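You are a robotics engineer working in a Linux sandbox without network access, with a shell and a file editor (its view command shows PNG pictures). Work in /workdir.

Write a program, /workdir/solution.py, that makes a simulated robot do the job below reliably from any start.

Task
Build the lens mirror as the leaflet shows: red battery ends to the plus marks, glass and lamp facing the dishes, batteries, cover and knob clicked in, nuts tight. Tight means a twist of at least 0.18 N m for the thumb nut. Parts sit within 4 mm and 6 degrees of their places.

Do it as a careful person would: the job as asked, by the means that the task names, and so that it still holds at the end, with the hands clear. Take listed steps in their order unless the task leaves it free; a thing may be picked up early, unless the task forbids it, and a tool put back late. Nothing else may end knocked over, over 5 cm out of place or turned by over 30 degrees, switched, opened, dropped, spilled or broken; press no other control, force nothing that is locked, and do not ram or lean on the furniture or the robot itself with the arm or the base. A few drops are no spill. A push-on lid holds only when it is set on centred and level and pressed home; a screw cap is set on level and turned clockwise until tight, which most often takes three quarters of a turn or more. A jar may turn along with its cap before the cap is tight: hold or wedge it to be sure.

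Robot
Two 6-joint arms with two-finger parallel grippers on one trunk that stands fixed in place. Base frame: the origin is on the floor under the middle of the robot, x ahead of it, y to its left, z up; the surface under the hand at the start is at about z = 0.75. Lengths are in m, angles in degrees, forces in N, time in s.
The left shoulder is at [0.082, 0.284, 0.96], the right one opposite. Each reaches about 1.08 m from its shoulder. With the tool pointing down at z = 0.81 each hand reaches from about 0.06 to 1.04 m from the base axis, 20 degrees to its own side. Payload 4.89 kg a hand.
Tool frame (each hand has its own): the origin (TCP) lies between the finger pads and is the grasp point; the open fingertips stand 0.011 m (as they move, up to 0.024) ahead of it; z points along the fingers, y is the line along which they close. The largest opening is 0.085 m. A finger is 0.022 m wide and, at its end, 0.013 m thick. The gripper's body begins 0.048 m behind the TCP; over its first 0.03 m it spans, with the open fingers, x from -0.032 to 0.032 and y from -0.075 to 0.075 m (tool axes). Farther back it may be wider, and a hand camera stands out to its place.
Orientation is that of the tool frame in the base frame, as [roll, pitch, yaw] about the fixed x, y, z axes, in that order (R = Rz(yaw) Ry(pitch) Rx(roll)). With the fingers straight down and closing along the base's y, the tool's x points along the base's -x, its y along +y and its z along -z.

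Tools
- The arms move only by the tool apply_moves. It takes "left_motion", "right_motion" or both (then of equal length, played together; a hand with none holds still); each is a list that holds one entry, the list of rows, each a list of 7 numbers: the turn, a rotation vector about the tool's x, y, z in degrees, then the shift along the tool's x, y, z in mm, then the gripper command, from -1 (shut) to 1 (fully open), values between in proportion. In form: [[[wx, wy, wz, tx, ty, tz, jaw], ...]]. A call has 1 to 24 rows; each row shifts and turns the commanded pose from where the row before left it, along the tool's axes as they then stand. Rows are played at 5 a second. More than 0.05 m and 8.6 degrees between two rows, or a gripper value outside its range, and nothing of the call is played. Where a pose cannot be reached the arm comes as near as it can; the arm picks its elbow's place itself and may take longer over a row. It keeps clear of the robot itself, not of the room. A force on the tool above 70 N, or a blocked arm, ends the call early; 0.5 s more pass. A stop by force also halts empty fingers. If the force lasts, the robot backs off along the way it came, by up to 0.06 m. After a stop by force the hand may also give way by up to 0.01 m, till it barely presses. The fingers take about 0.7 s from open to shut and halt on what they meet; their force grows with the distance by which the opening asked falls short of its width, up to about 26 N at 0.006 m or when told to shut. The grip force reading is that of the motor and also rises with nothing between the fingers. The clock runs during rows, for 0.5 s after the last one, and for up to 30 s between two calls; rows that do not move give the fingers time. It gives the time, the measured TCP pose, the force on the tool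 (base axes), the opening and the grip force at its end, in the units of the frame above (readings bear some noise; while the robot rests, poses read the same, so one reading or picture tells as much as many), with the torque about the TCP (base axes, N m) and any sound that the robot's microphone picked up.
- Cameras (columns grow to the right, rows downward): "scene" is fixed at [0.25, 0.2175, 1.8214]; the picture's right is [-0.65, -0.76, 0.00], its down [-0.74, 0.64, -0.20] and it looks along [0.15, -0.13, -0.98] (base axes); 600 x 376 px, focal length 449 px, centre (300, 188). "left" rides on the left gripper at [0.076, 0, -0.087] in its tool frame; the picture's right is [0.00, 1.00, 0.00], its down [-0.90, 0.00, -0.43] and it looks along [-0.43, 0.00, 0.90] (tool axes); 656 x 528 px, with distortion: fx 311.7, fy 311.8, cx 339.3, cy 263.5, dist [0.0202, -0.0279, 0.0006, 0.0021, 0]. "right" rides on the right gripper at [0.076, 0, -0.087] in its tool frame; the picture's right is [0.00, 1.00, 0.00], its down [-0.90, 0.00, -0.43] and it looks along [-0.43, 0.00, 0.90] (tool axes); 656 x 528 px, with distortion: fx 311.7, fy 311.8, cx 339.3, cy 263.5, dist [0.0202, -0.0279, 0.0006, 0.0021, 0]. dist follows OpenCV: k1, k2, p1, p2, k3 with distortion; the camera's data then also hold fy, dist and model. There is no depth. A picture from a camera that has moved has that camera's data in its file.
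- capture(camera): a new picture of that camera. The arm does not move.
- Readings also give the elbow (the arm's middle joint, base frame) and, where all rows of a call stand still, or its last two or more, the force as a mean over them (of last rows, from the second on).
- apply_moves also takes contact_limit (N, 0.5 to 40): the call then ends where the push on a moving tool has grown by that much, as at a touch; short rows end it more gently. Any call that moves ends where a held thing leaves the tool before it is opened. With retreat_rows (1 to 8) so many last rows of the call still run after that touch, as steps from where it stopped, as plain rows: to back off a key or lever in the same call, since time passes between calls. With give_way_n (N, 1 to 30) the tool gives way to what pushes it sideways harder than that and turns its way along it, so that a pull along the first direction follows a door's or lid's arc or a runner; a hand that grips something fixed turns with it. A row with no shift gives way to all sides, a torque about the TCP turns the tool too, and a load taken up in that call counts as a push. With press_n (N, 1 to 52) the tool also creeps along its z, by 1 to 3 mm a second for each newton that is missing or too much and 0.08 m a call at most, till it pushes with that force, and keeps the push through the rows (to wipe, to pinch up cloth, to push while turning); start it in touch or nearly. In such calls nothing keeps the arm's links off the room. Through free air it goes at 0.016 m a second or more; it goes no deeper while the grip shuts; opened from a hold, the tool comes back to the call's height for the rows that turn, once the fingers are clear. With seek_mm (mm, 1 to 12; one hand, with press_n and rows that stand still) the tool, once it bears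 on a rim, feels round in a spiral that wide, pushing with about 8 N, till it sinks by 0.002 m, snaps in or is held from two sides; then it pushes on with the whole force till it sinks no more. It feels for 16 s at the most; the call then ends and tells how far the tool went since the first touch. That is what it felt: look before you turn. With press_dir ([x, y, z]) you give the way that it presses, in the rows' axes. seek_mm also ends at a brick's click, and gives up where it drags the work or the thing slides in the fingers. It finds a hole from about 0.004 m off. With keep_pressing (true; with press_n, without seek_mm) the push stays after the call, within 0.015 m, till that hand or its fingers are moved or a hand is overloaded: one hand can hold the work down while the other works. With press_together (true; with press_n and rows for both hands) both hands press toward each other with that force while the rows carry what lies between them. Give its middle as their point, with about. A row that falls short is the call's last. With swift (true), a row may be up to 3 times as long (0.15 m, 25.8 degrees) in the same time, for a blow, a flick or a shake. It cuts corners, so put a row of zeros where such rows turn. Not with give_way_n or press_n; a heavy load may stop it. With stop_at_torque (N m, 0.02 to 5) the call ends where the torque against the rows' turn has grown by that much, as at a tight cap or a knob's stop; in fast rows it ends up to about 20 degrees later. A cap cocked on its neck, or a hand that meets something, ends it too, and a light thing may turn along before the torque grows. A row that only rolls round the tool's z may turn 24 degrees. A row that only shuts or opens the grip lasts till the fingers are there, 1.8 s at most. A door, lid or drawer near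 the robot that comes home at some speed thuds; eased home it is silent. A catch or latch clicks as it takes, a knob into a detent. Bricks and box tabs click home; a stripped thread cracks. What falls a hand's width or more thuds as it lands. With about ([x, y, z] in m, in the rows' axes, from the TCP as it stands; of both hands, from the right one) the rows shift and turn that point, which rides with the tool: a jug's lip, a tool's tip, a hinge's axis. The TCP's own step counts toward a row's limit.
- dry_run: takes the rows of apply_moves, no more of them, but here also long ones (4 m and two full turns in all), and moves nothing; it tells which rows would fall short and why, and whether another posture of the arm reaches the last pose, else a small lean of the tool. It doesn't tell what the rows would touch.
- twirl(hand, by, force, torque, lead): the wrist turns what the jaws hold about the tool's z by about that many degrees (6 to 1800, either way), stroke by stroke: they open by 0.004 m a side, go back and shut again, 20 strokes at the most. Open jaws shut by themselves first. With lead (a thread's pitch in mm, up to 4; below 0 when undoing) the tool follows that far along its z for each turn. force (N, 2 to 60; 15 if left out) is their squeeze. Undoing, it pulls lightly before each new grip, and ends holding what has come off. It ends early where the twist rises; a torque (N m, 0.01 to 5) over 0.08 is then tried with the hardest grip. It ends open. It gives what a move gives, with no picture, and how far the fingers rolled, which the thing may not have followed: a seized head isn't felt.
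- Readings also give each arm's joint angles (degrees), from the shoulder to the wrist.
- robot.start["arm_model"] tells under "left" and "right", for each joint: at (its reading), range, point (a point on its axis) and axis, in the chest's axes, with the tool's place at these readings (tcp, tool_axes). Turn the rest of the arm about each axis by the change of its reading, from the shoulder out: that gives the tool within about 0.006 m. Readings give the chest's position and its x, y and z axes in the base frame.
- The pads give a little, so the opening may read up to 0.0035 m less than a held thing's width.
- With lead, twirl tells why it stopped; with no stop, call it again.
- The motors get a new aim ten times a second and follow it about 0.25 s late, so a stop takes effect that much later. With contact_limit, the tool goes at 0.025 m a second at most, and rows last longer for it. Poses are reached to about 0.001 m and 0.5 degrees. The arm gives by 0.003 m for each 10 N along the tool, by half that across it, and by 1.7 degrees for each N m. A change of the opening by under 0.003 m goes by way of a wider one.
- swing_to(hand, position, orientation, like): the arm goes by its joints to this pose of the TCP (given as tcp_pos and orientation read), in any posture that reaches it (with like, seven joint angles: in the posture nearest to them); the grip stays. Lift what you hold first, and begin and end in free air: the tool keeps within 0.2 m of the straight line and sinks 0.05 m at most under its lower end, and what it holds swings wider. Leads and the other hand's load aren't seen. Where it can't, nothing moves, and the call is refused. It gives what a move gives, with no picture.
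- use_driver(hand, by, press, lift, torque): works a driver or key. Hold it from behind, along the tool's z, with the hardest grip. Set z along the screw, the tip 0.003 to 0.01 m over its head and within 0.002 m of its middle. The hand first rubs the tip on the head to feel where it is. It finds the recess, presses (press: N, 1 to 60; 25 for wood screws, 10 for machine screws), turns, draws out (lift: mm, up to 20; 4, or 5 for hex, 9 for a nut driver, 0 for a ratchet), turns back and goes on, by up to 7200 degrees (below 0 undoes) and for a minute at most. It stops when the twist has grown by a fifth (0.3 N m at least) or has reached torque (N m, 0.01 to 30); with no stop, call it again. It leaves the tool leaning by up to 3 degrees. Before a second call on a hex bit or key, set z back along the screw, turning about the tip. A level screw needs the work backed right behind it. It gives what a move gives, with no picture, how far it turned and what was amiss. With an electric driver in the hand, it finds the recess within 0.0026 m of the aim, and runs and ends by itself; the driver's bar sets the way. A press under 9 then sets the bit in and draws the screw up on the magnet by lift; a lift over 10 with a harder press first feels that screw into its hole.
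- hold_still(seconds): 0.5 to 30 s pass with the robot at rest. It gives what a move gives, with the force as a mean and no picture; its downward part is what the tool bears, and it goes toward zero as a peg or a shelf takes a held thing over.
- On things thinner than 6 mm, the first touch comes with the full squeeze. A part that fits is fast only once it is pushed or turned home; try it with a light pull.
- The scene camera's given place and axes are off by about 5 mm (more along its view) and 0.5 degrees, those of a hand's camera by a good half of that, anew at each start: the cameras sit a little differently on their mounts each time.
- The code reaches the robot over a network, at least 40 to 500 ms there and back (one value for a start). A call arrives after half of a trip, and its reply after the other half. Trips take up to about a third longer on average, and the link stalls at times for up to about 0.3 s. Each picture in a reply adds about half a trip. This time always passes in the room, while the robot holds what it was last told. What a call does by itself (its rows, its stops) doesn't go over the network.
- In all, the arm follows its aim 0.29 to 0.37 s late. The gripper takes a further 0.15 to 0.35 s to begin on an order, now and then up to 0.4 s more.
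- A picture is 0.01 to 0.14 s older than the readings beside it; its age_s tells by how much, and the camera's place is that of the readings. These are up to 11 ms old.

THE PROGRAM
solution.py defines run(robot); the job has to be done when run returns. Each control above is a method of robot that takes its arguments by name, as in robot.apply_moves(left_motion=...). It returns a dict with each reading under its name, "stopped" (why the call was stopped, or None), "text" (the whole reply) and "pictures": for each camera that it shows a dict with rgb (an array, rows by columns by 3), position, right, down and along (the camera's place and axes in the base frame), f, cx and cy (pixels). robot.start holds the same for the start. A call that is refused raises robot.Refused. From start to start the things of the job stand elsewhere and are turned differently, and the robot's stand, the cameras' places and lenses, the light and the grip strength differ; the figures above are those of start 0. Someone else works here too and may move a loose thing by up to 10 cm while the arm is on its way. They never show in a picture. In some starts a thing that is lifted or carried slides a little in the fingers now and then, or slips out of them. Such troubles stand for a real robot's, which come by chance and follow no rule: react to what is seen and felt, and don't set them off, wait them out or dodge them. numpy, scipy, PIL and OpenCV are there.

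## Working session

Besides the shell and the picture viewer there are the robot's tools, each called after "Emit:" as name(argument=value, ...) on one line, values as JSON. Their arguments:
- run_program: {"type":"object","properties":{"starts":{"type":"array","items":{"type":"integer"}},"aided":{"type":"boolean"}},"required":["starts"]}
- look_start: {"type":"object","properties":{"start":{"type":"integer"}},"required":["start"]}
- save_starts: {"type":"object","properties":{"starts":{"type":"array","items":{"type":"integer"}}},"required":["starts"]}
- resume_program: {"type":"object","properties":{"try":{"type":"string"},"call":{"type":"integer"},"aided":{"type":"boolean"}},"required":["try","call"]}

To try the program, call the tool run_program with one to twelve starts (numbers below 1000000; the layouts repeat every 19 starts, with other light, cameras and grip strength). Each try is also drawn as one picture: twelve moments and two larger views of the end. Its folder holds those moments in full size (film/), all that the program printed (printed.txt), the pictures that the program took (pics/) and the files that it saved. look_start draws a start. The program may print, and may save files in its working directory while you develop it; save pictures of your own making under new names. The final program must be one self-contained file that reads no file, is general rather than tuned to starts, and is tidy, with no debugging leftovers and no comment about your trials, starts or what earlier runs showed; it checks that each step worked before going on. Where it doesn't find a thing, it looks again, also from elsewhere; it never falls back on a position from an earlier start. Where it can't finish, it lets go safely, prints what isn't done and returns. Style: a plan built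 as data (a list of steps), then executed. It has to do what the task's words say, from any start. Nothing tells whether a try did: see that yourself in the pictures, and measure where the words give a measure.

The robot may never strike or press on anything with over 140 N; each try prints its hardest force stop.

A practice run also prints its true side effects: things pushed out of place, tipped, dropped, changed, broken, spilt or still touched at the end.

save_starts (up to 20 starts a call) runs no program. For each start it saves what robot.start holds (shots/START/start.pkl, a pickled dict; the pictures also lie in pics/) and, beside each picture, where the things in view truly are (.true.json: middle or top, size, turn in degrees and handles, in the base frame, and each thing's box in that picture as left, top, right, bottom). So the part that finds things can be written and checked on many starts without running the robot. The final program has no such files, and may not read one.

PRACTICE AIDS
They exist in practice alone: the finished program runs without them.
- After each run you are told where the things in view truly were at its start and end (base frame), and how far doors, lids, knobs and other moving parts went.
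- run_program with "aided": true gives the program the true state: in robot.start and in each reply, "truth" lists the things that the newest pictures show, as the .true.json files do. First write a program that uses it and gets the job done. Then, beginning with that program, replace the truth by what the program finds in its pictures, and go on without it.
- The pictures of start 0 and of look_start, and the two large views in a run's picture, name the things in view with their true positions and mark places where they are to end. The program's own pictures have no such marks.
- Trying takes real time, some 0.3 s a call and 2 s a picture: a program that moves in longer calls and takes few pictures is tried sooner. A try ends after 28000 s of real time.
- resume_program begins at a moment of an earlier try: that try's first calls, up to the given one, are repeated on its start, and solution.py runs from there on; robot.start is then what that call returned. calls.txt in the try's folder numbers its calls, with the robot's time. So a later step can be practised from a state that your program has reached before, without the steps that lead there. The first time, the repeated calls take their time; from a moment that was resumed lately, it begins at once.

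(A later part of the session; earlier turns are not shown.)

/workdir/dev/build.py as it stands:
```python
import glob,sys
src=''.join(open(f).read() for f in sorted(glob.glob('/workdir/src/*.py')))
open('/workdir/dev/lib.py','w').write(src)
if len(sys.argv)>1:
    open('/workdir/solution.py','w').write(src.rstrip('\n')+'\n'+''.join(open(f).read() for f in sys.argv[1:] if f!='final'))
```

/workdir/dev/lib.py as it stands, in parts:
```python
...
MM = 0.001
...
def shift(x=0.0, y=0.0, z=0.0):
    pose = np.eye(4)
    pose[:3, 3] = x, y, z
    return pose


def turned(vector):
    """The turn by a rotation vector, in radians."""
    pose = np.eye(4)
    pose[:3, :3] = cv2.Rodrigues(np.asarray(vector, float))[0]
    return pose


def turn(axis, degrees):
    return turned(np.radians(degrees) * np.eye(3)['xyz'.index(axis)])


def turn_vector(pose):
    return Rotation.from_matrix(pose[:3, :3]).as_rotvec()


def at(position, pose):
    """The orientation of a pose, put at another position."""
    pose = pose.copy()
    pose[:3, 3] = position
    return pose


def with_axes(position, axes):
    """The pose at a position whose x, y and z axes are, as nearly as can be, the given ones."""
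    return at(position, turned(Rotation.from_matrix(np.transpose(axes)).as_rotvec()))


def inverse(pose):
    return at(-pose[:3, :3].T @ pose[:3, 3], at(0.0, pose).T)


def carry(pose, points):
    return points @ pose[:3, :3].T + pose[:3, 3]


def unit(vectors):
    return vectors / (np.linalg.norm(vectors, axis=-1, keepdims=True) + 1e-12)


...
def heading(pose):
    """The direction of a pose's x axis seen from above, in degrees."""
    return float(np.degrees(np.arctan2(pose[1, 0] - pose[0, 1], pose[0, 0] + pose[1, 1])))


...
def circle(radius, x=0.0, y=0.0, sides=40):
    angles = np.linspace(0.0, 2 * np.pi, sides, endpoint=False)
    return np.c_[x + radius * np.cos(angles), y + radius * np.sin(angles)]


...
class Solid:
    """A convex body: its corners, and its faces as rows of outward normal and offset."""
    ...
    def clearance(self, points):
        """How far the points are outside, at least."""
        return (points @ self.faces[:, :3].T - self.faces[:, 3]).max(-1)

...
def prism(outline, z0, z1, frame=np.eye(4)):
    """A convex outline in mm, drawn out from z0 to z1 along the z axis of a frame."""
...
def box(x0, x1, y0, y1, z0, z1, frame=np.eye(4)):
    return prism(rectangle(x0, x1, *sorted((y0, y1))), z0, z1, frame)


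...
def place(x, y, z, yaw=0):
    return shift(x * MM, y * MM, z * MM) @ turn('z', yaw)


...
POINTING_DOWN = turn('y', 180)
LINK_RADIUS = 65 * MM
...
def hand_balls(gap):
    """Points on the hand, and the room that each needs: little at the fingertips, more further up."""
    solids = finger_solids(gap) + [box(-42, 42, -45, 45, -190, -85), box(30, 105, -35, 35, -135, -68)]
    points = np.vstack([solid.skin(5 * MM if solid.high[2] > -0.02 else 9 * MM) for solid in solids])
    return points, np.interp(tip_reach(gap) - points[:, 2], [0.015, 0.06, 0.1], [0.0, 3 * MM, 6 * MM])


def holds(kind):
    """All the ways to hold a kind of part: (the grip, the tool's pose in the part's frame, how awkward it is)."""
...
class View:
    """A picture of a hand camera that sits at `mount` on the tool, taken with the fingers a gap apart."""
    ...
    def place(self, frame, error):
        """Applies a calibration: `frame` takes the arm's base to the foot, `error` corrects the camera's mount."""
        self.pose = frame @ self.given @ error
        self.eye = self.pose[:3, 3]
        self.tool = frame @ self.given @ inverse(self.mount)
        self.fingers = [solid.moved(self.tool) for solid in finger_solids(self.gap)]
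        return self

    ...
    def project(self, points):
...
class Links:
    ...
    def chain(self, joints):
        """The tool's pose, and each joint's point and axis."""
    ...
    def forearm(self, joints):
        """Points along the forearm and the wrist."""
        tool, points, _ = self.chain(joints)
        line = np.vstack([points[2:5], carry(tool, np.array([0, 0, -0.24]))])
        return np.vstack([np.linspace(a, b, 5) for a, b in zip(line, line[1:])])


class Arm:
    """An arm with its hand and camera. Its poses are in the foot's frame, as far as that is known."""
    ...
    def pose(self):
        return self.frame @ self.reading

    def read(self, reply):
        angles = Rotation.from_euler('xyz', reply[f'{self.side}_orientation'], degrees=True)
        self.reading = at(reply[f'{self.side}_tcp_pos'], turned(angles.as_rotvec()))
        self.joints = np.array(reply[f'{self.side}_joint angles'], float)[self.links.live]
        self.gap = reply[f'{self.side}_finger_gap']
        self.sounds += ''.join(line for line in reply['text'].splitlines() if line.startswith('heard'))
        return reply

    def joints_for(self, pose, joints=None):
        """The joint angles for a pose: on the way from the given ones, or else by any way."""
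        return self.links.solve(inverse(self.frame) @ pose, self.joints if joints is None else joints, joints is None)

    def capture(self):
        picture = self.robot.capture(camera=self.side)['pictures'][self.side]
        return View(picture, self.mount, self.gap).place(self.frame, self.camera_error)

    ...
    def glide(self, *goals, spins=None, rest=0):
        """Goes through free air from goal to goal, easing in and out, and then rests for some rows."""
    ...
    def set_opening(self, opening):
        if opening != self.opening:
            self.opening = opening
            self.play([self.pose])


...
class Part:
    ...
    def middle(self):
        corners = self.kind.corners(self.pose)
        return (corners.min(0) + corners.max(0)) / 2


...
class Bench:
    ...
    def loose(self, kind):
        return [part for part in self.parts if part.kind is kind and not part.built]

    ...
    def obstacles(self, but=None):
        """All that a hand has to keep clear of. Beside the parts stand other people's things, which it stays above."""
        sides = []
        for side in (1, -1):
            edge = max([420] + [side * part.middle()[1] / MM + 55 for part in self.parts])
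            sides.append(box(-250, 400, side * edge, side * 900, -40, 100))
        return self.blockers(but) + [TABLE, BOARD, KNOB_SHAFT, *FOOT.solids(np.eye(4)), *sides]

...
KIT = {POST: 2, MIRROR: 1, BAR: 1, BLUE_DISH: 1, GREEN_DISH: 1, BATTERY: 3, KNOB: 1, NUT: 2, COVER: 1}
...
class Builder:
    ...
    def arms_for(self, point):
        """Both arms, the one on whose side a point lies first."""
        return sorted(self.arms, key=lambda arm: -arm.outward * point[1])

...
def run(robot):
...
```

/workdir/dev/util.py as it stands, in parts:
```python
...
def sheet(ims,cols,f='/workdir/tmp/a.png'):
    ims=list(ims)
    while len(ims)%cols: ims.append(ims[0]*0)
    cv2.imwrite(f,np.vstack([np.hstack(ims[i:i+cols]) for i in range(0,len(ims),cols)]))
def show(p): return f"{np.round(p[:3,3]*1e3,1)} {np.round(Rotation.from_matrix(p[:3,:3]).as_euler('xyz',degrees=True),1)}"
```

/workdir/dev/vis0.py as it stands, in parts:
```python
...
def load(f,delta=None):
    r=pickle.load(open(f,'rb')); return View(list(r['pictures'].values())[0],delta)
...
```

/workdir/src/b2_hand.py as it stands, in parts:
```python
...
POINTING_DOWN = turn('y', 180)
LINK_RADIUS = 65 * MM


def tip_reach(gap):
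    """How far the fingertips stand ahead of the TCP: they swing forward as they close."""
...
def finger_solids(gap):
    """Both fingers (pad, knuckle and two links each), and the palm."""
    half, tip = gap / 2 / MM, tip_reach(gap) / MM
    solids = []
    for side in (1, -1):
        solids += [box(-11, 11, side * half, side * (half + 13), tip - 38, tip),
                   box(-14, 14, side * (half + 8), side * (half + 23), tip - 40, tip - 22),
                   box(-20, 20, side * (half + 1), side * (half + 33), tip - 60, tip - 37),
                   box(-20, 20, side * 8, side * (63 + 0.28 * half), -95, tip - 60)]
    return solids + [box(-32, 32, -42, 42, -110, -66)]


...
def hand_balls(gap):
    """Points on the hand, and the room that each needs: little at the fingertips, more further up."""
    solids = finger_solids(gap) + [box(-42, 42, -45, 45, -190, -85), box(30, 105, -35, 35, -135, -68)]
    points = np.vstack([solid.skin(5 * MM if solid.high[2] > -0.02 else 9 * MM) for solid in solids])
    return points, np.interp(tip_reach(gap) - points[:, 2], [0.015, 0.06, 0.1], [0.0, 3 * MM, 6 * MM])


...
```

```bash
cd /workdir/runs && awk '/STEP right post/{p=1} p' 008_start0/trace.txt | grep "STEP\|height\|', 'v\|twirl\|heard\|END\|stopped" | sed -e 's/moved \[[^]]*\] \[[^]]*\]//' | cut -c1-330
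```

```text
[322 750] STEP right post
[347 805]    . l apply 11 {'contact_limit': 2.5} [-4.4, -72.2, 154.5] [-179.9, 0.0, 90.0] f [-0.2, -0.8, -0.1] gap 0.02 ["left joints allow a turn about the tool's z of: [120.0, -220.0]", 'stopped in row 8 (left hand): TOUCH']
[348 808]   height 19.46
[349 814]    . l apply 6 {'press_n': 8, 'seek_mm': 3} [-2.9, -71.4, 134.4] [179.9, 0.5, 89.9] f [0.3, 0.1, 0.9] gap 0.02 ["left joints allow a turn about the tool's z of: [120.0, -220.0]", 'the left tool went since the first touch: [0.0013, 0.0014, -0.0198]', 'stopped in row 6 (left hand): it sank and bears again, or is held fro
[349 814]   height -0.55
[357 831]   FIT post ['v062', 'v063'] 0.3 [104, 71] [96, 64] 0.91 [-3.2,-71.7,-21.1] [-0.1,0.5,-178.9]  est-true [0.5, 0.5, -1.1] tilt 0 yaw 91.0
[357 831] STEP left post
[383 881]    . l apply 11 {'contact_limit': 2.5} [-4.2, 72.5, 152.0] [179.8, 0.2, 90.3] f [0.7, -0.6, 1.3] gap 0.0199 ["left joints allow a turn about the tool's z of: [110.0, -240.0]", 'stopped in row 9 (left hand): TOUCH']
[384 883]   height 2.17
[385 901]   height -1.13
[393 918]   FIT post ['v067', 'v068'] 0.3 [51, 94] [40, 72] 0.77 [-3.5,70.9,-20.5] [-0.6,-0.2,1.5]  est-true [0.6, 0.3, -0.5] tilt 0 yaw -89.0
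[393 918]   FIT post ['v067', 'v068'] 0.3 [106, 96] [103, 82] 0.92 [-3.3,-71.6,-20.9] [-0.1,0.4,-178.4]  est-true [0.5, 0.7, -0.9] tilt 0 yaw 91.0
[393 918] STEP mirror
[419 976]   height 72.17
[421 986]    . r apply 15 {'contact_limit': 4} [-4.1, -0.6, 127.2] [179.7, -1.2, -89.9] f [0.4, -0.1, -0.2] gap 0.0122 ["right joints allow a turn about the tool's z of: [220.0, -120.0]", 'stopped in row 15 (right hand): TOUCH']
[421 986]   height 0.77
[422 988]   height 0.37
[430 1006]   FIT mirror ['v072', 'v073'] 2 [138, 116] [126, 97] 0.88 [-4.3,-0.2,74.3] [-0.2,0.4,0.7]  est-true [0.1, 1.2, -1.2] tilt 0 yaw -90.0
[430 1006]   FIT post ['v072', 'v073'] 0.3 [55, 79] [45, 61] 0.79 [-3.4,-71.6,-21.3] [-0.1,0.4,-179.0]  est-true [0.4, 0.6, -1.4] tilt 0 yaw 90.0
[430 1006]   FIT post ['v072', 'v073'] 0.3 [80, 82] [66, 57] 0.76 [-3.4,70.9,-20.8] [-0.7,-0.2,1.4]  est-true [0.5, 0.4, -0.8] tilt 0 yaw -89.0
[430 1006] STEP lamp bar
[456 1066]   height 19.53
[457 1070]    . r apply 12 {'contact_limit': 4} [-6.0, 30.4, 170.0] [179.7, -3.2, -90.2] f [0.6, -0.7, 0.0] gap 0.03 ["right joints allow a turn about the tool's z of: [220.0, -120.0]", 'stopped in row 12 (right hand): TOUCH']
[457 1070]   height 0.03
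[458 1072]   height 0.03
[466 1090]   FIT lamp bar ['v077', 'v078'] 2 [198, 201] [181, 183] 0.91 [-3.2,0.7,148.6] [0.1,1.2,0.3]  est-true [0.3, 1.1, -1.0] tilt 0 yaw -90.0
[466 1090]   FIT post ['v077', 'v078'] 0.3 [19, 42] [18, 32] 0.82 [-3.4,-71.5,-21.4] [0.0,0.3,-179.2]  est-true [0.5, 0.9, -1.4] tilt 0 yaw 90.0
[466 1090]   FIT post ['v077', 'v078'] 0.3 [0, 46] [0, 34] 0.74 [-3.4,71.0,-20.8] [-0.5,0.2,1.5]  est-true [1.2, 0.1, -0.8] tilt 0 yaw -89.0
[466 1090] STEP right nut
[492 1142]    . r apply 11 {'contact_limit': 2.5} [-3.4, -75.6, 189.7] [-180.0, 1.4, 14.6] f [0.1, -0.3, 0.1] gap 0.0263 ["right joints allow a turn about the tool's z of: [330.0, -10.0]", 'stopped in row 11 (right hand): TOUCH']
[493 1144]   height 0.12
[493 1144]   height 0.12
[499 1195]    . r twirl 0 {'hand': 'right', 'by': 720, 'lead': 1.0, 'torque': 0.28} [-5.0, -75.6, 188.3] [-179.9, 0.4, -165.1] f [-0.4, 0.3, 0.7] gap 0.0388 ['fingers rolled: 720.0', 'strokes: 5']
[499 1195] {'stopped': None, 'clock': 1194.8, 'fingers rolled': 720.0, 'strokes': 5, 'pictures': {}}
[504 1253]    . r twirl 0 {'hand': 'right', 'by': 720, 'lead': 1.0, 'torque': 0.28} [-4.5, -76.4, 186.3] [-179.9, 0.3, -165.7] f [0.6, 0.0, 0.3] gap 0.0388 ['fingers rolled: 720.0', 'strokes: 6']
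[509 1311]    . r twirl 0 {'hand': 'right', 'by': 720, 'lead': 1.0, 'torque': 0.28} [-4.0, -76.0, 184.1] [179.5, 0.4, -165.7] f [0.3, 0.0, 0.5] gap 0.0388 ['fingers rolled: 720.0', 'strokes: 6']
[514 1332]    . r twirl 0 {'hand': 'right', 'by': 720, 'lead': 1.0, 'torque': 0.28} [-3.8, -75.6, 183.3] [-179.9, 0.1, -146.7] f [-1.0, 0.3, 0.4] gap 0.0396 ['fingers rolled: 30.0', 'strokes: 2', 'stopped: the twist at the wrist rose to the torque asked for']
[520 1345]   FIT nut ['v082', 'v083'] 2 [52, 51] [39, 39] 0.76 [-3.7,-75.8,163.1] [-0.1,0.0,-0.0]  est-true [-0.3, 0.6, -0.7] tilt 0 yaw 19.0
[520 1345]   FIT post ['v082', 'v083'] 0.3 [36, 31] [36, 29] 0.97 [-3.4,-71.5,-21.4] [0.1,-0.0,-179.5]  est-true [1.0, 0.9, -1.4] tilt 0 yaw 90.0
[520 1345]   FIT post ['v082', 'v083'] 0.3 [37, 40] [31, 31] 0.81 [-3.4,71.0,-20.8] [-0.7,-0.5,1.2]  est-true [1.1, 0.6, -1.8] tilt 0 yaw -90.0
[520 1345] STEP left nut
[545 1401]    . l apply 11 {'contact_limit': 2.5} [-6.7, 77.2, 189.4] [179.9, 0.3, 166.1] f [-0.2, -1.8, -0.1] gap 0.0262 ["left joints allow a turn about the tool's z of: [180.0, -160.0]", 'stopped in row 11 (left hand): TOUCH']
[546 1403]   height -0.4
[546 1403]   height -0.4
[552 1463]    . l twirl 0 {'hand': 'left', 'by': 720, 'lead': 1.0, 'torque': 0.28} [-4.6, 76.8, 188.0] [-179.6, -0.5, 166.2] f [-0.4, 0.2, 0.8] gap 0.0388 ['fingers rolled: 720.0', 'strokes: 6']
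[555 1518]    . l twirl 0 {'hand': 'left', 'by': 720, 'lead': 1.0, 'torque': 0.28} [-4.6, 76.1, 185.6] [179.8, -0.4, 165.6] f [0.6, -0.2, 0.7] gap 0.0395 ['fingers rolled: 720.0', 'strokes: 6']
[558 1574]    . l twirl 0 {'hand': 'left', 'by': 720, 'lead': 1.0, 'torque': 0.28} [-4.6, 76.0, 184.2] [179.6, -0.6, 165.6] f [0.1, 0.3, -0.3] gap 0.0385 ['fingers rolled: 720.0', 'strokes: 6']
[563 1595]    . l twirl 0 {'hand': 'left', 'by': 720, 'lead': 1.0, 'torque': 0.28} [-5.8, 76.1, 184.6] [180.0, 0.0, -164.0] f [0.3, 0.5, 0.6] gap 0.0385 ['fingers rolled: 27.0', 'strokes: 2', 'stopped: the twist at the wrist rose to the torque asked for']
[569 1608]   FIT nut ['v087', 'v088'] 2 [47, 43] [41, 36] 0.86 [-4.3,76.9,163.1] [-0.3,0.3,0.0]  est-true [1.1, 0.3, -0.7] tilt 0 yaw -179.0
[569 1608]   FIT post ['v087', 'v088'] 0.3 [40, 21] [30, 19] 0.8 [-3.4,-71.6,-21.4] [-0.3,0.1,-179.2]  est-true [0.8, 0.4, -2.4] tilt 0 yaw 89.0
[569 1608]   FIT post ['v087', 'v088'] 0.3 [39, 25] [27, 23] 0.78 [-3.4,71.0,-20.8] [-1.0,-0.3,1.0]  est-true [1.5, 0.1, -0.9] tilt 0 yaw -92.0
[570 1614] END pics 88 cpu 81
```

```bash
cd /workdir/runs && echo S1; awk '/STEP left battery/{p=1} p' 008_start1/trace.txt | cut -c1-330 | head -22; grep "CAL\|LEAF" 008_start1/trace.txt; echo S2; grep "STEP\|GRASP\|TROUBLE" 008_start2/trace.txt | cut -c1-200; echo S3; grep -A14 STOCK 008_start3/trace.txt | cut -c1-200
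```

```text
S1
[87 224] STEP left battery
[87 224]  GRASP right True part [-91.4,256.2,-20.2] [1.5,1.0,-172.6] hold [20.1,0.0,22.4] [180.0,-36.0,180.0] 0.026000000000000002 1.7
[88 228]    . r apply 1  [44.9, -550.6, 316.3] [-179.8, -0.3, 180.0] f [-0.4, 0.1, -0.1] gap 0.0259 ["right joints allow a turn about the tool's z of: [210.0, -130.0]"]
[89 234]    . l apply 24  [46.5, 319.8, 317.5] [179.8, 0.3, 117.5] f [-0.8, -1.0, -0.4] gap 0.0848 ["left joints allow a turn about the tool's z of: [100.0, -240.0]"]
[90 236]    . l apply 9  [46.6, 490.8, 316.8] [179.9, 0.1, -180.0] f [0.8, 0.1, -0.3] gap 0.0848 ["left joints allow a turn about the tool's z of: [130.0, -210.0]"]
[91 242]    . r apply 24  [-80.2, 82.9, 316.5] [178.6, -29.0, -31.9] f [-0.4, -0.4, 0.5] gap 0.0259 ['right hand out of reach, approached as far as the arm can: row 24 (row 24: the arm would meet the other arm; short by 0.006 m and 1.0 degrees)', "right joints allow a turn about the tool's z of: [250.0, -90.0]"]
[92 244]    . r apply 19  [-80.1, 82.6, 316.5] [178.7, -28.9, -32.0] f [-0.4, -0.1, -0.6] gap 0.0259 ['right hand out of reach, approached as far as the arm can: row 1 (row 1: the arm would meet the other arm; short by 0.028 m and 7.0 degrees)', "right joints allow a turn about the tool's z of: [250.0, -90.0]"]
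[92 244] TROUBLE <run_path>.Trouble: the right hand fell short of its aim (out of reach)
[92 244] STEP left battery
[92 244]  GRASP right True part [-91.4,256.2,-20.2] [1.5,1.0,-172.6] hold [20.1,-0.0,22.4] [180.0,36.0,-0.0] 0.026000000000000002 1.7
[93 251]    . r apply 24  [-104.2, 218.5, 316.4] [-178.6, 23.0, -141.3] f [0.5, -0.4, -0.2] gap 0.0259 ['right hand out of reach, approached as far as the arm can: row 22 (row 22: the arm would meet the other arm; short by 0.004 m and 4.0 degrees)', "right joints allow a turn about the tool's z of: [150.0, -200.0]"]
[94 252]    . r apply 16  [-104.7, 218.5, 316.5] [-178.6, 23.0, -141.2] f [-1.3, 0.8, -0.4] gap 0.0259 ['right hand out of reach, approached as far as the arm can: row 1 (row 1: the arm would meet the other arm; short by 0.007 m and 6.0 degrees)', "right joints allow a turn about the tool's z of: [150.0, -200.0]"]
[94 252] TROUBLE <run_path>.Trouble: the right hand fell short of its aim (out of reach)
[94 252] STEP left battery
[94 252]  GRASP right True part [-91.4,256.2,-20.2] [1.5,1.0,-172.6] hold [20.1,0.0,22.4] [180.0,-36.0,180.0] 0.026000000000000002 1.4
[95 258]    . r apply 24  [-109.3, 241.1, 316.8] [179.5, -13.6, -50.2] f [0.5, 1.2, 0.3] gap 0.0259 ['right hand out of reach, approached as far as the arm can: row 18 (row 18: the arm would meet the other arm; short by 0.001 m and 3.0 degrees)', "right joints allow a turn about the tool's z of: [230.0, -110.0]"]
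[96 259]    . r apply 17  [-109.1, 241.1, 316.9] [179.5, -13.6, -50.3] f [-0.3, -0.5, -0.6] gap 0.0259 ['right hand out of reach, approached as far as the arm can: row 1 (row 1: the arm would meet the other arm; short by 0.001 m and 6.0 degrees)', "right joints allow a turn about the tool's z of: [230.0, -110.0]"]
[96 259] TROUBLE <run_path>.Trouble: the right hand fell short of its aim (out of reach)
[96 259] STEP left battery
[96 259]  GRASP right True part [-91.4,256.2,-20.2] [1.5,1.0,-172.6] hold [20.1,-0.0,22.4] [180.0,36.0,-0.0] 0.026000000000000002 1.6
[97 265]    . r apply 24  [-111.2, 251.9, 316.7] [-179.0, 22.0, -135.9] f [-0.4, 0.4, -0.1] gap 0.0259 ['right hand out of reach, approached as far as the arm can: row 17 (row 17: the arm would meet the other arm; short by 0.001 m and 3.0 degrees)', "right joints allow a turn about the tool's z of: [150.0, -190.0]"]
[98 266]    . r apply 13  [-110.8, 251.8, 314.7] [-179.0, 22.0, -135.9] f [0.0, -0.5, -1.0] gap 0.0259 ['right hand out of reach, approached as far as the arm can: row 1 (row 1: the arm would meet the other arm; short by 0.01 m and 0.0 degrees)', "right joints allow a turn about the tool's z of: [150.0, -190.0]"]
[43 104] CAL left [373.3,28.4,784.4] [0.0,0.0,0.1] [-0.7,-1.1,-7.7] [0.1,0.4,0.2]
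[43 104] CAL right [372.6,29.0,783.5] [0.0,0.0,0.0] [3.5,0.1,6.3] [0.3,0.0,-0.2]
[43 104] LEAF [([0.227, -0.213, -0.041], [0.481, 0.314, 0.247])]
S2
[49 119] STEP middle battery
[49 119]  GRASP left True part [109.0,103.4,-20.3] [2.4,0.2,25.1] hold [-11.0,0.0,22.3] [180.0,12.0,180.0] 0.026000000000000002 0.8
[91 229] STEP left battery
[91 229]  GRASP left True part [-24.5,254.2,-20.7] [-0.8,0.3,-66.1] hold [-5.0,0.0,22.3] [180.0,12.0,180.0] 0.02 1.0
[127 298] STEP right battery
[127 298]  GRASP left False part [-115.6,290.8,-21.2] [-6.1,-0.7,-89.8] hold [-0.0,-0.0,16.9] [-180.0,0.0,-90.0] 0.062 1.5
[160 358] STEP right battery
[160 358]  GRASP left False part [21.1,220.0,-20.3] [-0.3,-0.1,-89.3] hold [-0.0,-0.0,16.9] [-180.0,0.0,-90.0] 0.062 1.9
[193 418] STEP right battery
[193 418]  GRASP left False part [19.5,219.2,-20.1] [0.2,-0.4,-89.7] hold [-0.0,-0.0,16.9] [-180.0,0.0,-90.0] 0.062 1.8
[223 474] STEP right battery
[223 474]  GRASP left False part [20.4,220.6,-20.6] [-0.1,-0.6,-89.3] hold [-0.0,-0.0,16.9] [-180.0,0.0,-90.0] 0.062 2.8
[254 532] STEP right battery
[254 532]  GRASP left False part [20.9,220.0,-20.5] [0.1,-0.6,-89.4] hold [-0.0,-0.0,16.9] [-180.0,0.0,-90.0] 0.062 2.4
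S3
[43 113] STOCK 27 13
[43 113]      post [94.9,184.9,-24.7] [-0.0,-0.1,0.8]
[43 113]      post [94.8,254.8,-24.5] [-0.2,-0.1,0.1]
[43 113]      mirror [95.2,-212.0,35.6] [0.1,0.2,0.0]
[43 113]      lamp bar [-26.8,-209.1,-20.7] [-0.1,-0.4,24.3]
[43 113]      blue dish [-144.8,107.7,-25.2] [-0.4,-0.3,0.7]
[43 113]      green dish [161.2,-162.9,-25.0] [0.1,0.9,1.0]
[43 113]      battery [114.8,53.3,-20.6] [-1.0,-0.2,-34.4]
[43 113]      battery [29.3,205.6,-20.8] [-6.0,0.3,171.4]
[43 113]      battery [46.4,306.5,-20.8] [2.2,-0.4,43.5]
[43 113]      knob [-124.5,-56.7,-22.4] [-0.9,-22.5,1.4]
[43 113]      nut [187.1,-89.0,-26.3] [0.6,2.4,1.3]
[43 113]      nut [-134.8,185.5,-27.2] [-0.2,-0.9,-0.7]
[43 113]      cover [162.7,133.9,-29.0] [5.9,0.3,91.2]
[43 113] CAL left [373.5,28.6,784.0] [-0.0,0.0,-0.1] [-0.3,-2.0,1.2] [-0.1,0.3,0.3]
```

```bash
cd /workdir/dev && mkdir -p ../backup && cp -r ../src ../backup/src_008 && cat > state.py <<'EOF'
"""Restores the program's state from a traced run."""
from util import *
KINDS={k.name:k for k in KIT}
class R:
    def __init__(s,n): s.start=pickle.load(open(f'/workdir/shots/{n%19}/start.pkl','rb'))
def view(run,n):
    f=f'/workdir/runs/{run}/v{n:03d}'; d=pickle.load(open(f+'.pkl','rb'))
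    v=View({**d['picture'],'rgb':cv2.imread(f+'.png')[:,:,::-1]},d['mount'],d['gap']).place(d['frame'],d['error']); v.name=f'v{n:03d}'; v.d=d
    return v
def last(run): return max(int(f[-7:-4]) for f in glob.glob(f'/workdir/runs/{run}/v*.pkl'))
def restore(run,n=None):
    n=n or last(run); b=Builder(R(int(run.split('start')[1])))
    for i in range(1,n+1):
        d=pickle.load(open(f'/workdir/runs/{run}/v{i:03d}.pkl','rb'))
        a=[a for a in b.arms if a.side==d['side']][0]; a.frame,a.camera_error=d['frame'],d['error']
    for a in b.arms:
        if abs(a.frame[0,3]-d['frame'][0,3])>0.003: a.frame=d['frame']
    b.bench.parts=[Part(KINDS[k],p,bl) for k,p,bl in d['parts']]; b.bench.leaflets=[Solid(*l) for l in d['leaflets']]
    return b
EOF
cat > t_why.py <<'EOF'
from state import *
b=restore(sys.argv[1]); kind=KINDS[sys.argv[2]]
for part in b.bench.loose(kind):
    print(show(part.pose))
    obs=b.bench.obstacles(part); a=b.arms_for(part.middle())[0]
    for grip,hold,cost in sorted(holds(kind),key=lambda w:w[2])[:14]:
        tool=part.pose@hold; j=a.joints_for(tool)
        if j is None: print('noik'); continue
        pts,rad=hand_balls(round((grip.width+6)*MM,3)); P=carry(tool,pts); o=[]
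        for s in obs:
            c=s.clearance(P)-rad
            if c.min()<0.001: o.append((np.round(s.low*1e3).tolist(),np.round(pts[c.argmin()]*1e3).tolist(),round(c.min()*1e3,1)))
        F=carry(a.frame,a.links.forearm(j)); f=[round((s.clearance(F).min()-LINK_RADIUS)*1e3) for s in obs if s.clearance(F).min()<LINK_RADIUS]
        print(grip.width,show(hold),o[:3],f)
EOF
python t_why.py 008_start3 battery | cut -c1-250
```

```text
[ 29.3 205.6 -20.8] [ -6.    0.3 171.4]
noik
14 [ 0.  -0.  20.6] [180.   0.  -0.] [([-118.0, -308.0, -34.0], [11.0, -23.0, 24.0], np.float64(0.9))] []
noik
14 [-6.   0.  20.6] [180.   0.  -0.] [([-118.0, -308.0, -34.0], [11.0, -23.0, 24.0], np.float64(0.9))] []
noik
14 [ 6.  -0.  20.6] [180.   0.  -0.] [([-118.0, -308.0, -34.0], [11.0, -23.0, 24.0], np.float64(0.9))] []
50 [-0.  -0.  16.9] [-180.    0.  -90.] [([79.0, 169.0, -28.0], [-0.0, 51.0, -3.0], np.float64(-0.5)), ([84.0, 176.0, -25.0], [2.0, 70.0, -95.0], np.float64(-14.3))] []
50 [ 0.   0.  16.9] [180.   0.  90.] [([79.0, 169.0, -28.0], [0.0, -51.0, -3.0], np.float64(-0.5)), ([84.0, 176.0, -25.0], [2.0, -71.0, -72.0], np.float64(-12.8))] []
noik
14 [-5.   0.  22.3] [180. -12.  -0.] [([84.0, 176.0, -25.0], [-42.0, 4.0, -111.0], np.float64(-13.5)), ([91.0, 186.0, 137.0], [-42.0, 13.0, -146.0], np.float64(0.4)), ([85.0, 246.0, -25.0], [-20.0, 66.0, -95.0], np.float64(-2.0))] []
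noik
14 [ 5.  -0.  22.3] [180.  12.  -0.] [([-118.0, -308.0, -34.0], [11.0, -23.0, 24.0], np.float64(0.9))] []
noik
14 [-11.    0.   22.3] [180. -12.  -0.] [([84.0, 176.0, -25.0], [-42.0, 4.0, -94.0], np.float64(-12.1)), ([85.0, 246.0, -25.0], [-20.0, 66.0, -95.0], np.float64(-7.9))] []
[ 35.   22.  -12.5] [0. 0. 0.]
14 [-0.   0.  20.6] [180.   0. 180.] [([11.0, -7.0, -20.0], [11.0, -23.0, 24.0], np.float64(-4.4)), ([-69.0, -92.0, -28.0], [11.0, 23.0, 24.0], np.float64(-11.7))] []
14 [ 0.  -0.  20.6] [180.   0.  -0.] [([11.0, -7.0, -20.0], [-11.0, 23.0, 24.0], np.float64(-4.4)), ([-69.0, -92.0, -28.0], [11.0, 23.0, 24.0], np.float64(-11.7))] []
14 [ 6.   0.  20.6] [180.   0. 180.] [([11.0, -7.0, -20.0], [11.0, -23.0, 24.0], np.float64(-4.4)), ([-69.0, -92.0, -28.0], [11.0, 23.0, 24.0], np.float64(-11.7))] []
14 [-6.   0.  20.6] [180.   0.  -0.] [([11.0, -7.0, -20.0], [-11.0, 23.0, 24.0], np.float64(-4.4)), ([-69.0, -92.0, -28.0], [11.0, 23.0, 24.0], np.float64(-11.7))] []
14 [-6.   0.  20.6] [180.   0. 180.] [([11.0, -7.0, -20.0], [11.0, -23.0, 24.0], np.float64(-4.4)), ([-69.0, -92.0, -28.0], [11.0, 23.0, 24.0], np.float64(-11.7))] []
14 [ 6.  -0.  20.6] [180.   0.  -0.] [([11.0, -7.0, -20.0], [-11.0, 23.0, 24.0], np.float64(-4.4)), ([-69.0, -92.0, -28.0], [11.0, 23.0, 24.0], np.float64(-11.7))] []
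50 [-0.  -0.  16.9] [-180.    0.  -90.] [([-69.0, -92.0, -28.0], [11.0, 41.0, 19.0], np.float64(-12.7))] []
50 [ 0.   0.  16.9] [180.   0.  90.] [([-69.0, -92.0, -28.0], [11.0, -28.0, 19.0], np.float64(-12.7))] []
14 [ 5.   0.  22.3] [180. -12. 180.] [([11.0, -7.0, -20.0], [-1.0, -23.0, 24.0], np.float64(-6.2)), ([-69.0, -92.0, -28.0], [-1.0, 10.0, 24.0], np.float64(-13.7))] []
14 [-5.   0.  22.3] [180. -12.  -0.] [([11.0, -7.0, -20.0], [1.0, 23.0, 24.0], np.float64(-6.2)), ([-69.0, -92.0, -28.0], [-1.0, 10.0, 24.0], np.float64(-13.7))] []
14 [-5.   0.  22.3] [180.  12. 180.] [([11.0, -7.0, -20.0], [-1.0, -23.0, 24.0], np.float64(-6.2)), ([-69.0, -92.0, -28.0], [1.0, 23.0, 24.0], np.float64(-13.7))] []
14 [ 5.  -0.  22.3] [180.  12.  -0.] [([11.0, -7.0, -20.0], [1.0, 23.0, 24.0], np.float64(-6.2)), ([-69.0, -92.0, -28.0], [1.0, 23.0, 24.0], np.float64(-13.7))] []
14 [11.   0.  22.3] [180. -12. 180.] [([11.0, -7.0, -20.0], [-1.0, -23.0, 24.0], np.float64(-6.2)), ([-69.0, -92.0, -28.0], [-1.0, 10.0, 24.0], np.float64(-13.7))] []
14 [-11.    0.   22.3] [180. -12.  -0.] [([11.0, -7.0, -20.0], [1.0, 23.0, 24.0], np.float64(-6.2)), ([-69.0, -92.0, -28.0], [-1.0, 10.0, 24.0], np.float64(-13.7))] []
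```

```bash
cd /workdir/dev && cat > exp6.py <<'EOF'


def run(robot):
    import pickle
    left, right = Arm(robot, 'left'), Arm(robot, 'right')
    right.glide(shift(0.55, -0.12, 1.05) @ POINTING_DOWN)
    out = []
    for n, (eye, target) in enumerate([((0.55, 0.20, 1.17), (0.55, -0.12, 1.15))]):
        z = unit(np.array(target) - eye); y = np.array([0, 0, -1.0]); x = unit(np.cross(y, z)); y = np.cross(z, x)
        left.glide(with_axes(eye, [x, y, z]) @ inverse(left.mount), rest=4)
    for yaw, gap in ((0, 0.085), (90, 0.085), (180, 0.026), (-90, 0.026), (-45, 0.0)):
        right.set_opening(gap)
        right.glide(shift(0.55, -0.12, 1.05) @ turn('z', yaw) @ POINTING_DOWN, spins=[yaw - heading(right.pose @ POINTING_DOWN) if yaw != -90 else -270] if False else None, rest=4) if yaw in (0, 90) else None
        if yaw == 180: right.glide(shift(0.55, -0.12, 1.05) @ turn('z', 170) @ POINTING_DOWN, rest=4)
        if yaw == -90: right.glide(shift(0.55, -0.12, 1.05) @ turn('z', -90) @ POINTING_DOWN, spins=[-260], rest=4)
        if yaw == -45: right.glide(shift(0.55, -0.12, 1.05) @ turn('z', 0) @ POINTING_DOWN, rest=4)
        p = robot.capture(camera='left')['pictures']['left']
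        out.append((p, right.pose, right.gap, right.joints, left.mount))
    pickle.dump(out, open('hand.pkl', 'wb'))
    for side, arm in (('left', left), ('right', right)):
        print(side, np.round(arm.links.chain(arm.joints)[1], 3).tolist(), arm.links.limits.tolist())
EOF
python build.py exp6.py
```

```text
(no output)
```

Emit:
run_program(starts=[0])

```text
start 0: the program ran to its end; ended at 42 s after 16 calls; force stops 0; side effects: none; picture: runs/009_start0/film.png
truly, at the start (base frame, m): grooved post middle [0.518, 0.284, 0.853], turned -90.0 degrees; lens dish middle [0.368, -0.33, 0.758], turned -101.0 degrees; grooved post middle [0.518, 0.214, 0.853], turned -90.0 degrees; lens dish middle [0.296, 0.026, 0.762], turned 116.0 degrees; round mirror middle [0.518, -0.183, 0.819], turned -90.0 degrees; lamp bar middle [0.481, -0.277, 0.763], turned 91.0 degrees; battery middle [0.447, 0.398, 0.757], turned -158.0 degrees; battery middle [0.31, 0.116, 0.763], turned 71.0 degrees; battery middle [0.517, 0.003, 0.763], turned -171.0 degrees; thumb nut middle [0.616, 0.028, 0.757], turned 40.0 degrees; thumb nut middle [0.478, 0.221, 0.763], turned -144.0 degrees; battery cover middle [0.358, 0.415, 0.758], turned -132.0 degrees; dimmer knob middle [0.44, -0.201, 0.763], turned -171.0 degrees; mirror leaflet middle [0.807, -0.009, 0.883], turned -95.0 degrees; mirror foot middle [0.423, 0.029, 0.775], turned -90.0 degrees; mirror board middle [0.433, 0.029, 0.766], turned -90.0 degrees
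truly, at the end (base frame, m): grooved post middle [0.518, 0.284, 0.853], turned -90.0 degrees; lens dish middle [0.368, -0.33, 0.758], turned -101.0 degrees; grooved post middle [0.518, 0.214, 0.853], turned -90.0 degrees; lens dish middle [0.296, 0.026, 0.762], turned 116.0 degrees; round mirror middle [0.518, -0.183, 0.819], turned -90.0 degrees; lamp bar middle [0.481, -0.277, 0.763], turned 91.0 degrees; battery middle [0.31, 0.116, 0.763], turned 71.0 degrees; battery middle [0.517, 0.003, 0.763], turned -171.0 degrees; thumb nut middle [0.616, 0.028, 0.757], turned 40.0 degrees; thumb nut middle [0.478, 0.221, 0.763], turned -144.0 degrees; dimmer knob middle [0.44, -0.201, 0.763], turned -171.0 degrees; mirror foot middle [0.423, 0.029, 0.775], turned -90.0 degrees; mirror leaflet middle [0.807, -0.009, 0.883], turned -95.0 degrees; mirror board middle [0.433, 0.029, 0.766], turned -90.0 degrees; long peg middle [0.543, -0.435, 0.795], turned -90.0 degrees; short peg middle [0.468, -0.45, 0.78], turned -90.0 degrees
left [[0.06, 0.42, 0.96], [0.068, 0.282, 0.96], [0.327, 0.429, 1.29], [0.641, 0.448, 1.055], [0.648, 0.322, 1.055], [0.55, 0.223, 1.078]] [[-162.0, 162.0], [-87.0, 104.0], [10.0, 156.0], [-58.0, 265.0], [-162.0, 162.0], [-167.0, 167.0]]
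right [[0.06, -0.42, 0.96], [0.017, -0.289, 0.96], [0.129, -0.39, 1.378], [0.493, -0.272, 1.291], [0.454, -0.151, 1.291], [0.549, -0.12, 1.191]] [[-162.0, 162.0], [-87.0, 104.0], [10.0, 156.0], [-58.0, 265.0], [-162.0, 162.0], [-167.0, 167.0]]
```

```bash
cd /workdir/dev && cat > t_hand.py <<'EOF'
from util import *
D=pickle.load(open('/workdir/runs/009_start0/hand.pkl','rb')); ims=[]
for k,(p,pose,gap,j,mount) in enumerate(D):
    v=View(p,mount,0.085); S=2.2; im=cv2.resize(v.pixels[:,:,::-1],None,fx=S,fy=S,interpolation=cv2.INTER_CUBIC); im=(255*(im/255.)**0.6).astype(np.uint8)
    def line(P,c): cv2.polylines(im,[np.round((v.project(carry(pose,np.array(P)*MM))+0.5)*S).astype(np.int32)],False,c,1)
    ax=0 if abs(pose[0,0])>0.7 else 1
    for a in range(-120,121,20):
        P=np.zeros((2,3)); P[:,ax]=a; P[:,2]=(20,-300); line(P,(0,255,0) if a%100==0 else (0,160,0))
    for z in range(-300,21,20):
        P=np.zeros((2,3)); P[:,ax]=(-120,120); P[:,2]=z; line(P,(0,255,255) if z%100==0 else (0,160,160))
    ims.append(im[20:900,430:1060])
sheet(ims[:2],2,'/workdir/tmp/a.png'); sheet(ims[2:4],2,'/workdir/tmp/b.png')
EOF
python t_hand.py
```

```text
(no output)
```

View /workdir/tmp/a.png

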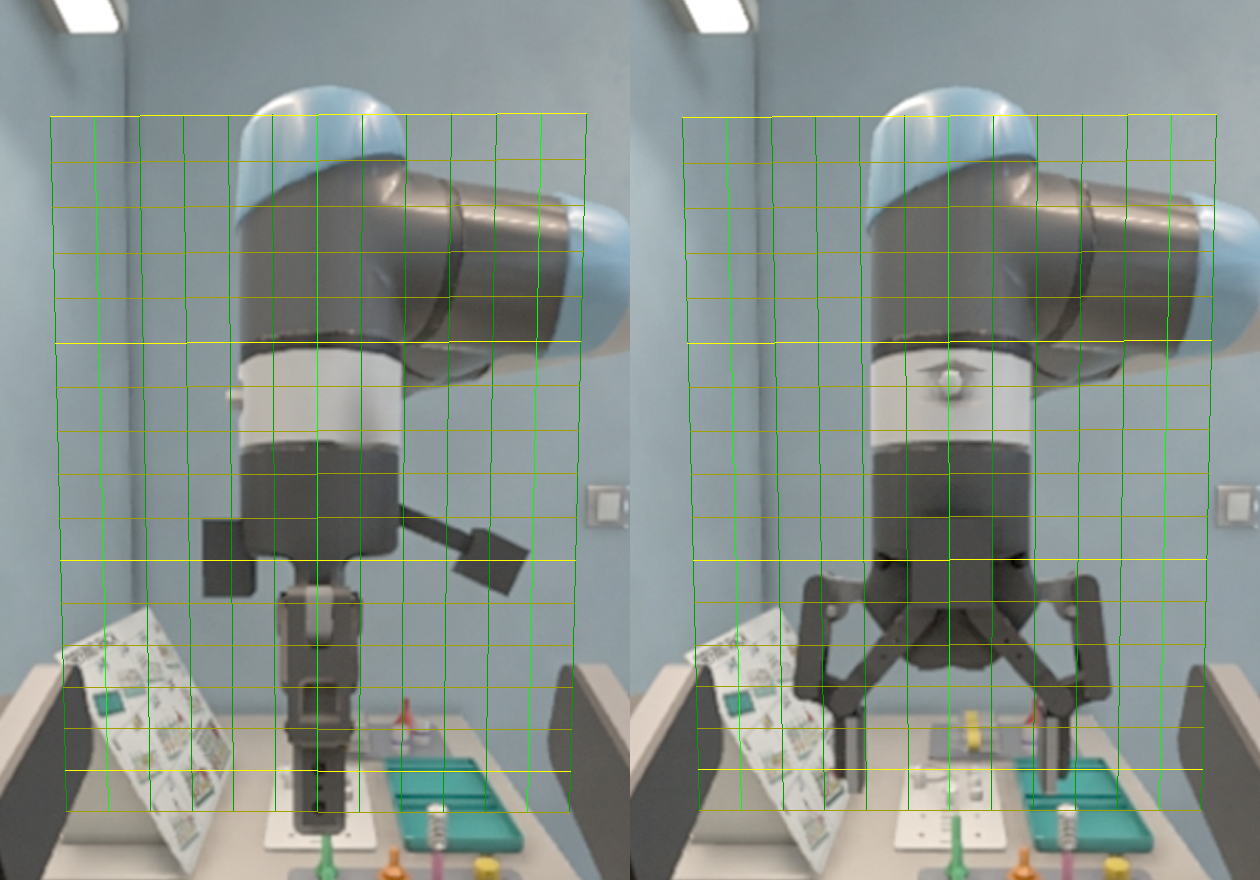

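View /workdir/tmp/b.png

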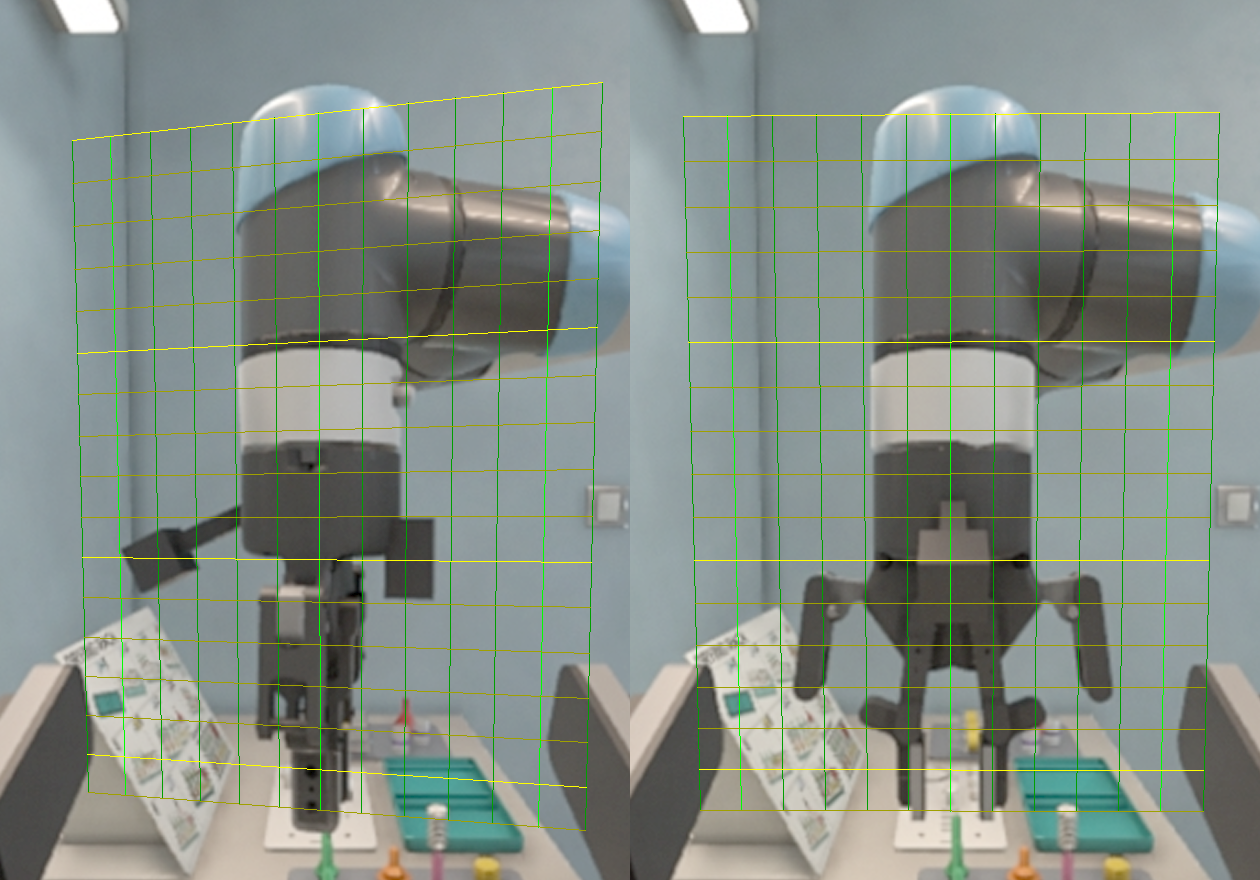

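```bash
cd /workdir/dev && python - <<'EOF'
import re
def sub(f,a,b,n=1):
    p='/workdir/src/'+f; s=open(p).read(); assert s.count(a)>=1,(f,a); open(p,'w').write(s.replace(a,b) if n==0 else s.replace(a,b,n))
sub('b2_hand.py','''    """Both fingers (pad, knuckle and two links each), and the palm."""''','''    """Both fingers (pad, knuckle, inner and outer link), and the palm."""''')
sub('b2_hand.py','''                   box(-14, 14, side * (half + 8), side * (half + 23), tip - 40, tip - 22),
                   box(-20, 20, side * (half + 1), side * (half + 33), tip - 60, tip - 37),
                   box(-20, 20, side * 8, side * (63 + 0.28 * half), -95, tip - 60)]''','''                   box(-20, 20, side * (half + 1), side * (half + 32), tip - 60, tip - 36),
                   box(-20, 20, side * 8, side * 60, -95, tip - 60),
                   box(-20, 20, side * 58, side * 75, -93, -33)]''')
sub('b2_hand.py','''    solids = finger_solids(gap) + [box(-42, 42, -45, 45, -190, -85), box(30, 105, -35, 35, -135, -68)]
''','''    solids = finger_solids(gap)[:-1] + BODY
''')
sub('b2_hand.py','''LINK_RADIUS = 65 * MM
''','''LINK_RADIUS = 65 * MM
BODY = [box(-24, 24, -30, 30, -70, -48), prism(circle(38, sides=16), -200, -70),
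        box(-53, -28, -19, 19, -119, -82), box(36, 97, -17, 17, -125, -83)]
''')
EOF
cat > t_arms.py <<'EOF'
from state import *
b=restore('008_start1'); L,Rr=b.arms
def bones(a,j):
    tool,p,_=a.links.chain(j); line=np.vstack([p[1:5],carry(tool,np.array([[0,0,-0.24],[0,0,-0.1]]))])
    return [np.linspace(x,y,9) for x,y in zip(line,line[1:])]
def tool(p,o): return at(np.array(p)*MM,turned(Rotation.from_euler('xyz',o,degrees=True).as_rotvec()))
jl=L.joints_for(L.frame@shift(0.42,0.52,1.1)@POINTING_DOWN); print(jl, np.round(L.links.chain(jl)[1],2).tolist())
for p,o in [([-80.1,82.6,316.5],[178.7,-28.9,-32.0]),([-104.7,218.5,316.5],[-178.6,23.0,-141.2]),([-109.1,241.1,316.9],[179.5,-13.6,-50.3]),([-111.2,251.9,316.7],[-179.0,22.0,-135.9]),([0,76,200],[180,0,180])]:
    j=Rr.joints_for(tool(p,o)); A,B=bones(Rr,j),bones(L,jl)
    D=np.array([[np.linalg.norm(a[:,None]-c,axis=-1).min() for c in B] for a in A]); print(np.round(D.min(),3),np.unravel_index(D.argmin(),D.shape))
for P in [(0.42,0.52),(0.42,0.65),(0.35,0.72),(0.25,0.78),(0.5,0.75)]:
    jl=L.joints_for(L.frame@shift(*P,1.1)@POINTING_DOWN); print(P,np.round(jl),np.round(L.links.chain(jl)[1][1:4],2).tolist())
EOF
python build.py && python t_arms.py; python - <<'EOF'
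import pickle
s=pickle.load(open('/workdir/shots/0/start.pkl','rb')); print(s['arm_model']['left']); print(s['arm_model']['right'])
EOF
```

```text
[-36.52690004 -19.59294015 112.29156533  92.70316592  89.99853377 -36.53409666] [[0.06, 0.42, 0.96], [0.14, 0.31, 0.96], [-0.05, 0.33, 1.36], [0.26, 0.56, 1.34], [0.34, 0.46, 1.34], [0.42, 0.52, 1.24]]
0.251 (np.int64(3), np.int64(0))
0.21 (np.int64(4), np.int64(0))
0.181 (np.int64(3), np.int64(2))
0.197 (np.int64(4), np.int64(0))
0.335 (np.int64(4), np.int64(0))
(0.42, 0.52) [-37. -20. 112.  93.  90. -37.] [[0.14, 0.31, 0.96], [-0.05, 0.33, 1.36], [0.26, 0.56, 1.34]]
(0.42, 0.65) [-51. -11. 107.  95.  90. -51.] [[0.17, 0.33, 0.96], [0.01, 0.35, 1.38], [0.26, 0.65, 1.34]]
(0.35, 0.72) [-65. -13. 108.  95.  90. -65.] [[0.18, 0.36, 0.96], [0.03, 0.33, 1.37], [0.19, 0.68, 1.34]]
(0.25, 0.78) [-81. -15. 109.  94.  90. -81.] [[0.2, 0.4, 0.96], [0.05, 0.31, 1.37], [0.11, 0.7, 1.34]]
(0.5, 0.75) [-51.   6.  90.  96.  90. -51.] [[0.17, 0.33, 0.96], [0.09, 0.45, 1.38], [0.34, 0.75, 1.34]]
{'at': [-9.04, 10.06, 0.0, 89.48, 99.54, 90.0, -9.04], 'range': [[-170.0, 170.0], [-95.0, 112.0], [0.0, 0.0], [2.0, 164.0], [-66.0, 273.0], [-170.0, 170.0], [-175.0, 175.0]], 'point': [[0.06, 0.42, 0.0], [0.0817, 0.2837, 0.0], [0.0817, 0.2837, 0.0], [0.1344, 0.4247, 0.4185], [0.5162, 0.4855, 0.3535], [0.5362, 0.36, 0.3535], [0.6349, 0.3757, 0.2535]], 'axis': [[0.0, 0.0, -1.0], [-0.157, 0.9876, 0.0], [0.0, 0.0, 0.0], [-0.157, 0.9876, 0.0], [0.157, -0.9876, 0.0], [0.9876, 0.157, 0.0], [0.0, 0.0, 1.0]], 'slides': [False, False, False, False, False, False, False], 'tcp': [0.6349, 0.3757, 0.1114], 'tool_axes': [[-1.0, 0.0, 0.0], [0.0, 1.0, 0.0], [0.0, 0.0, -1.0]]}
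{'at': [20.38, 20.81, 0.0, 81.67, 102.48, 90.0, 20.38], 'range': [[-170.0, 170.0], [-95.0, 112.0], [0.0, 0.0], [2.0, 164.0], [-66.0, 273.0], [-170.0, 170.0], [-175.0, 175.0]], 'point': [[0.06, -0.42, 0.0], [0.012, -0.2906, 0.0], [0.012, -0.2906, 0.0], [0.1991, -0.3609, 0.3973], [0.5579, -0.2276, 0.3125], [0.5137, -0.1085, 0.3125], [0.6074, -0.0737, 0.2125]], 'axis': [[0.0, 0.0, 1.0], [-0.3482, 0.9374, 0.0], [0.0, 0.0, 0.0], [-0.3482, 0.9374, 0.0], [0.3482, -0.9374, 0.0], [-0.9374, -0.3482, 0.0], [-0.0001, 0.0, -1.0]], 'slides': [False, False, False, False, False, False, False], 'tcp': [0.6074, -0.0737, 0.0705], 'tool_axes': [[-1.0, 0.0, 0.0001], [0.0, 1.0, 0.0], [-0.0001, 0.0, -1.0]]}
```

```bash
cd /workdir && grep -l dry dev/*.py runs/*/calls.txt runs/*/printed.txt 2>/dev/null; cat > dev/exp7.py <<'EOF'


def run(robot):
    left, right = Arm(robot, 'left'), Arm(robot, 'right')
    def dry(arm, poses):
        changes = [inverse(a) @ b for a, b in zip([arm.pose] + poses, poses)]
        rows = [[*np.degrees(turn_vector(change)).tolist(), *(change[:3, 3] / MM).tolist(), 1.0] for change in changes]
        r = robot.dry_run(**{f'{arm.side}_motion': [rows]})
        print({k: v for k, v in r.items() if k != 'truth' and not k.startswith(('left_', 'right_'))}, [k for k in r if k.startswith('right_')])
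    P = lambda x, y, z, yaw=0: shift(x, y, z) @ turn('z', yaw) @ POINTING_DOWN
    dry(right, [P(0.5, -0.1, 1.0), P(0.4, -0.3, 0.9, 90)])
    dry(right, [P(0.5, -0.1, 1.0), P(0.6, 0.3, 1.0), P(0.5, -0.1, 1.0)])
    dry(right, [P(0.5, -0.1, 1.0, 100), P(0.5, -0.1, 1.0, 200), P(0.5, -0.1, 1.0, 300)])
    dry(left, [P(0.3, 0.42, 0.9), P(0.22, 0.42, 0.78)])
    dry(left, [P(0.3, 0.42, 0.9), P(0.2, 0.3, 0.78)])
    dry(left, [P(0.3, 0.42, 0.9), P(0.2, 0.1, 0.78)])
    dry(left, [P(0.3, 0.42, 0.9), P(0.25, 0.42, 0.78) @ turn('y', 36)])
    dry(left, [P(0.3, 0.42, 0.9), P(0.25, 0.42, 0.78) @ turn('y', -36)])
EOF
cd dev && python build.py exp7.py
```

```text
(no output)
```

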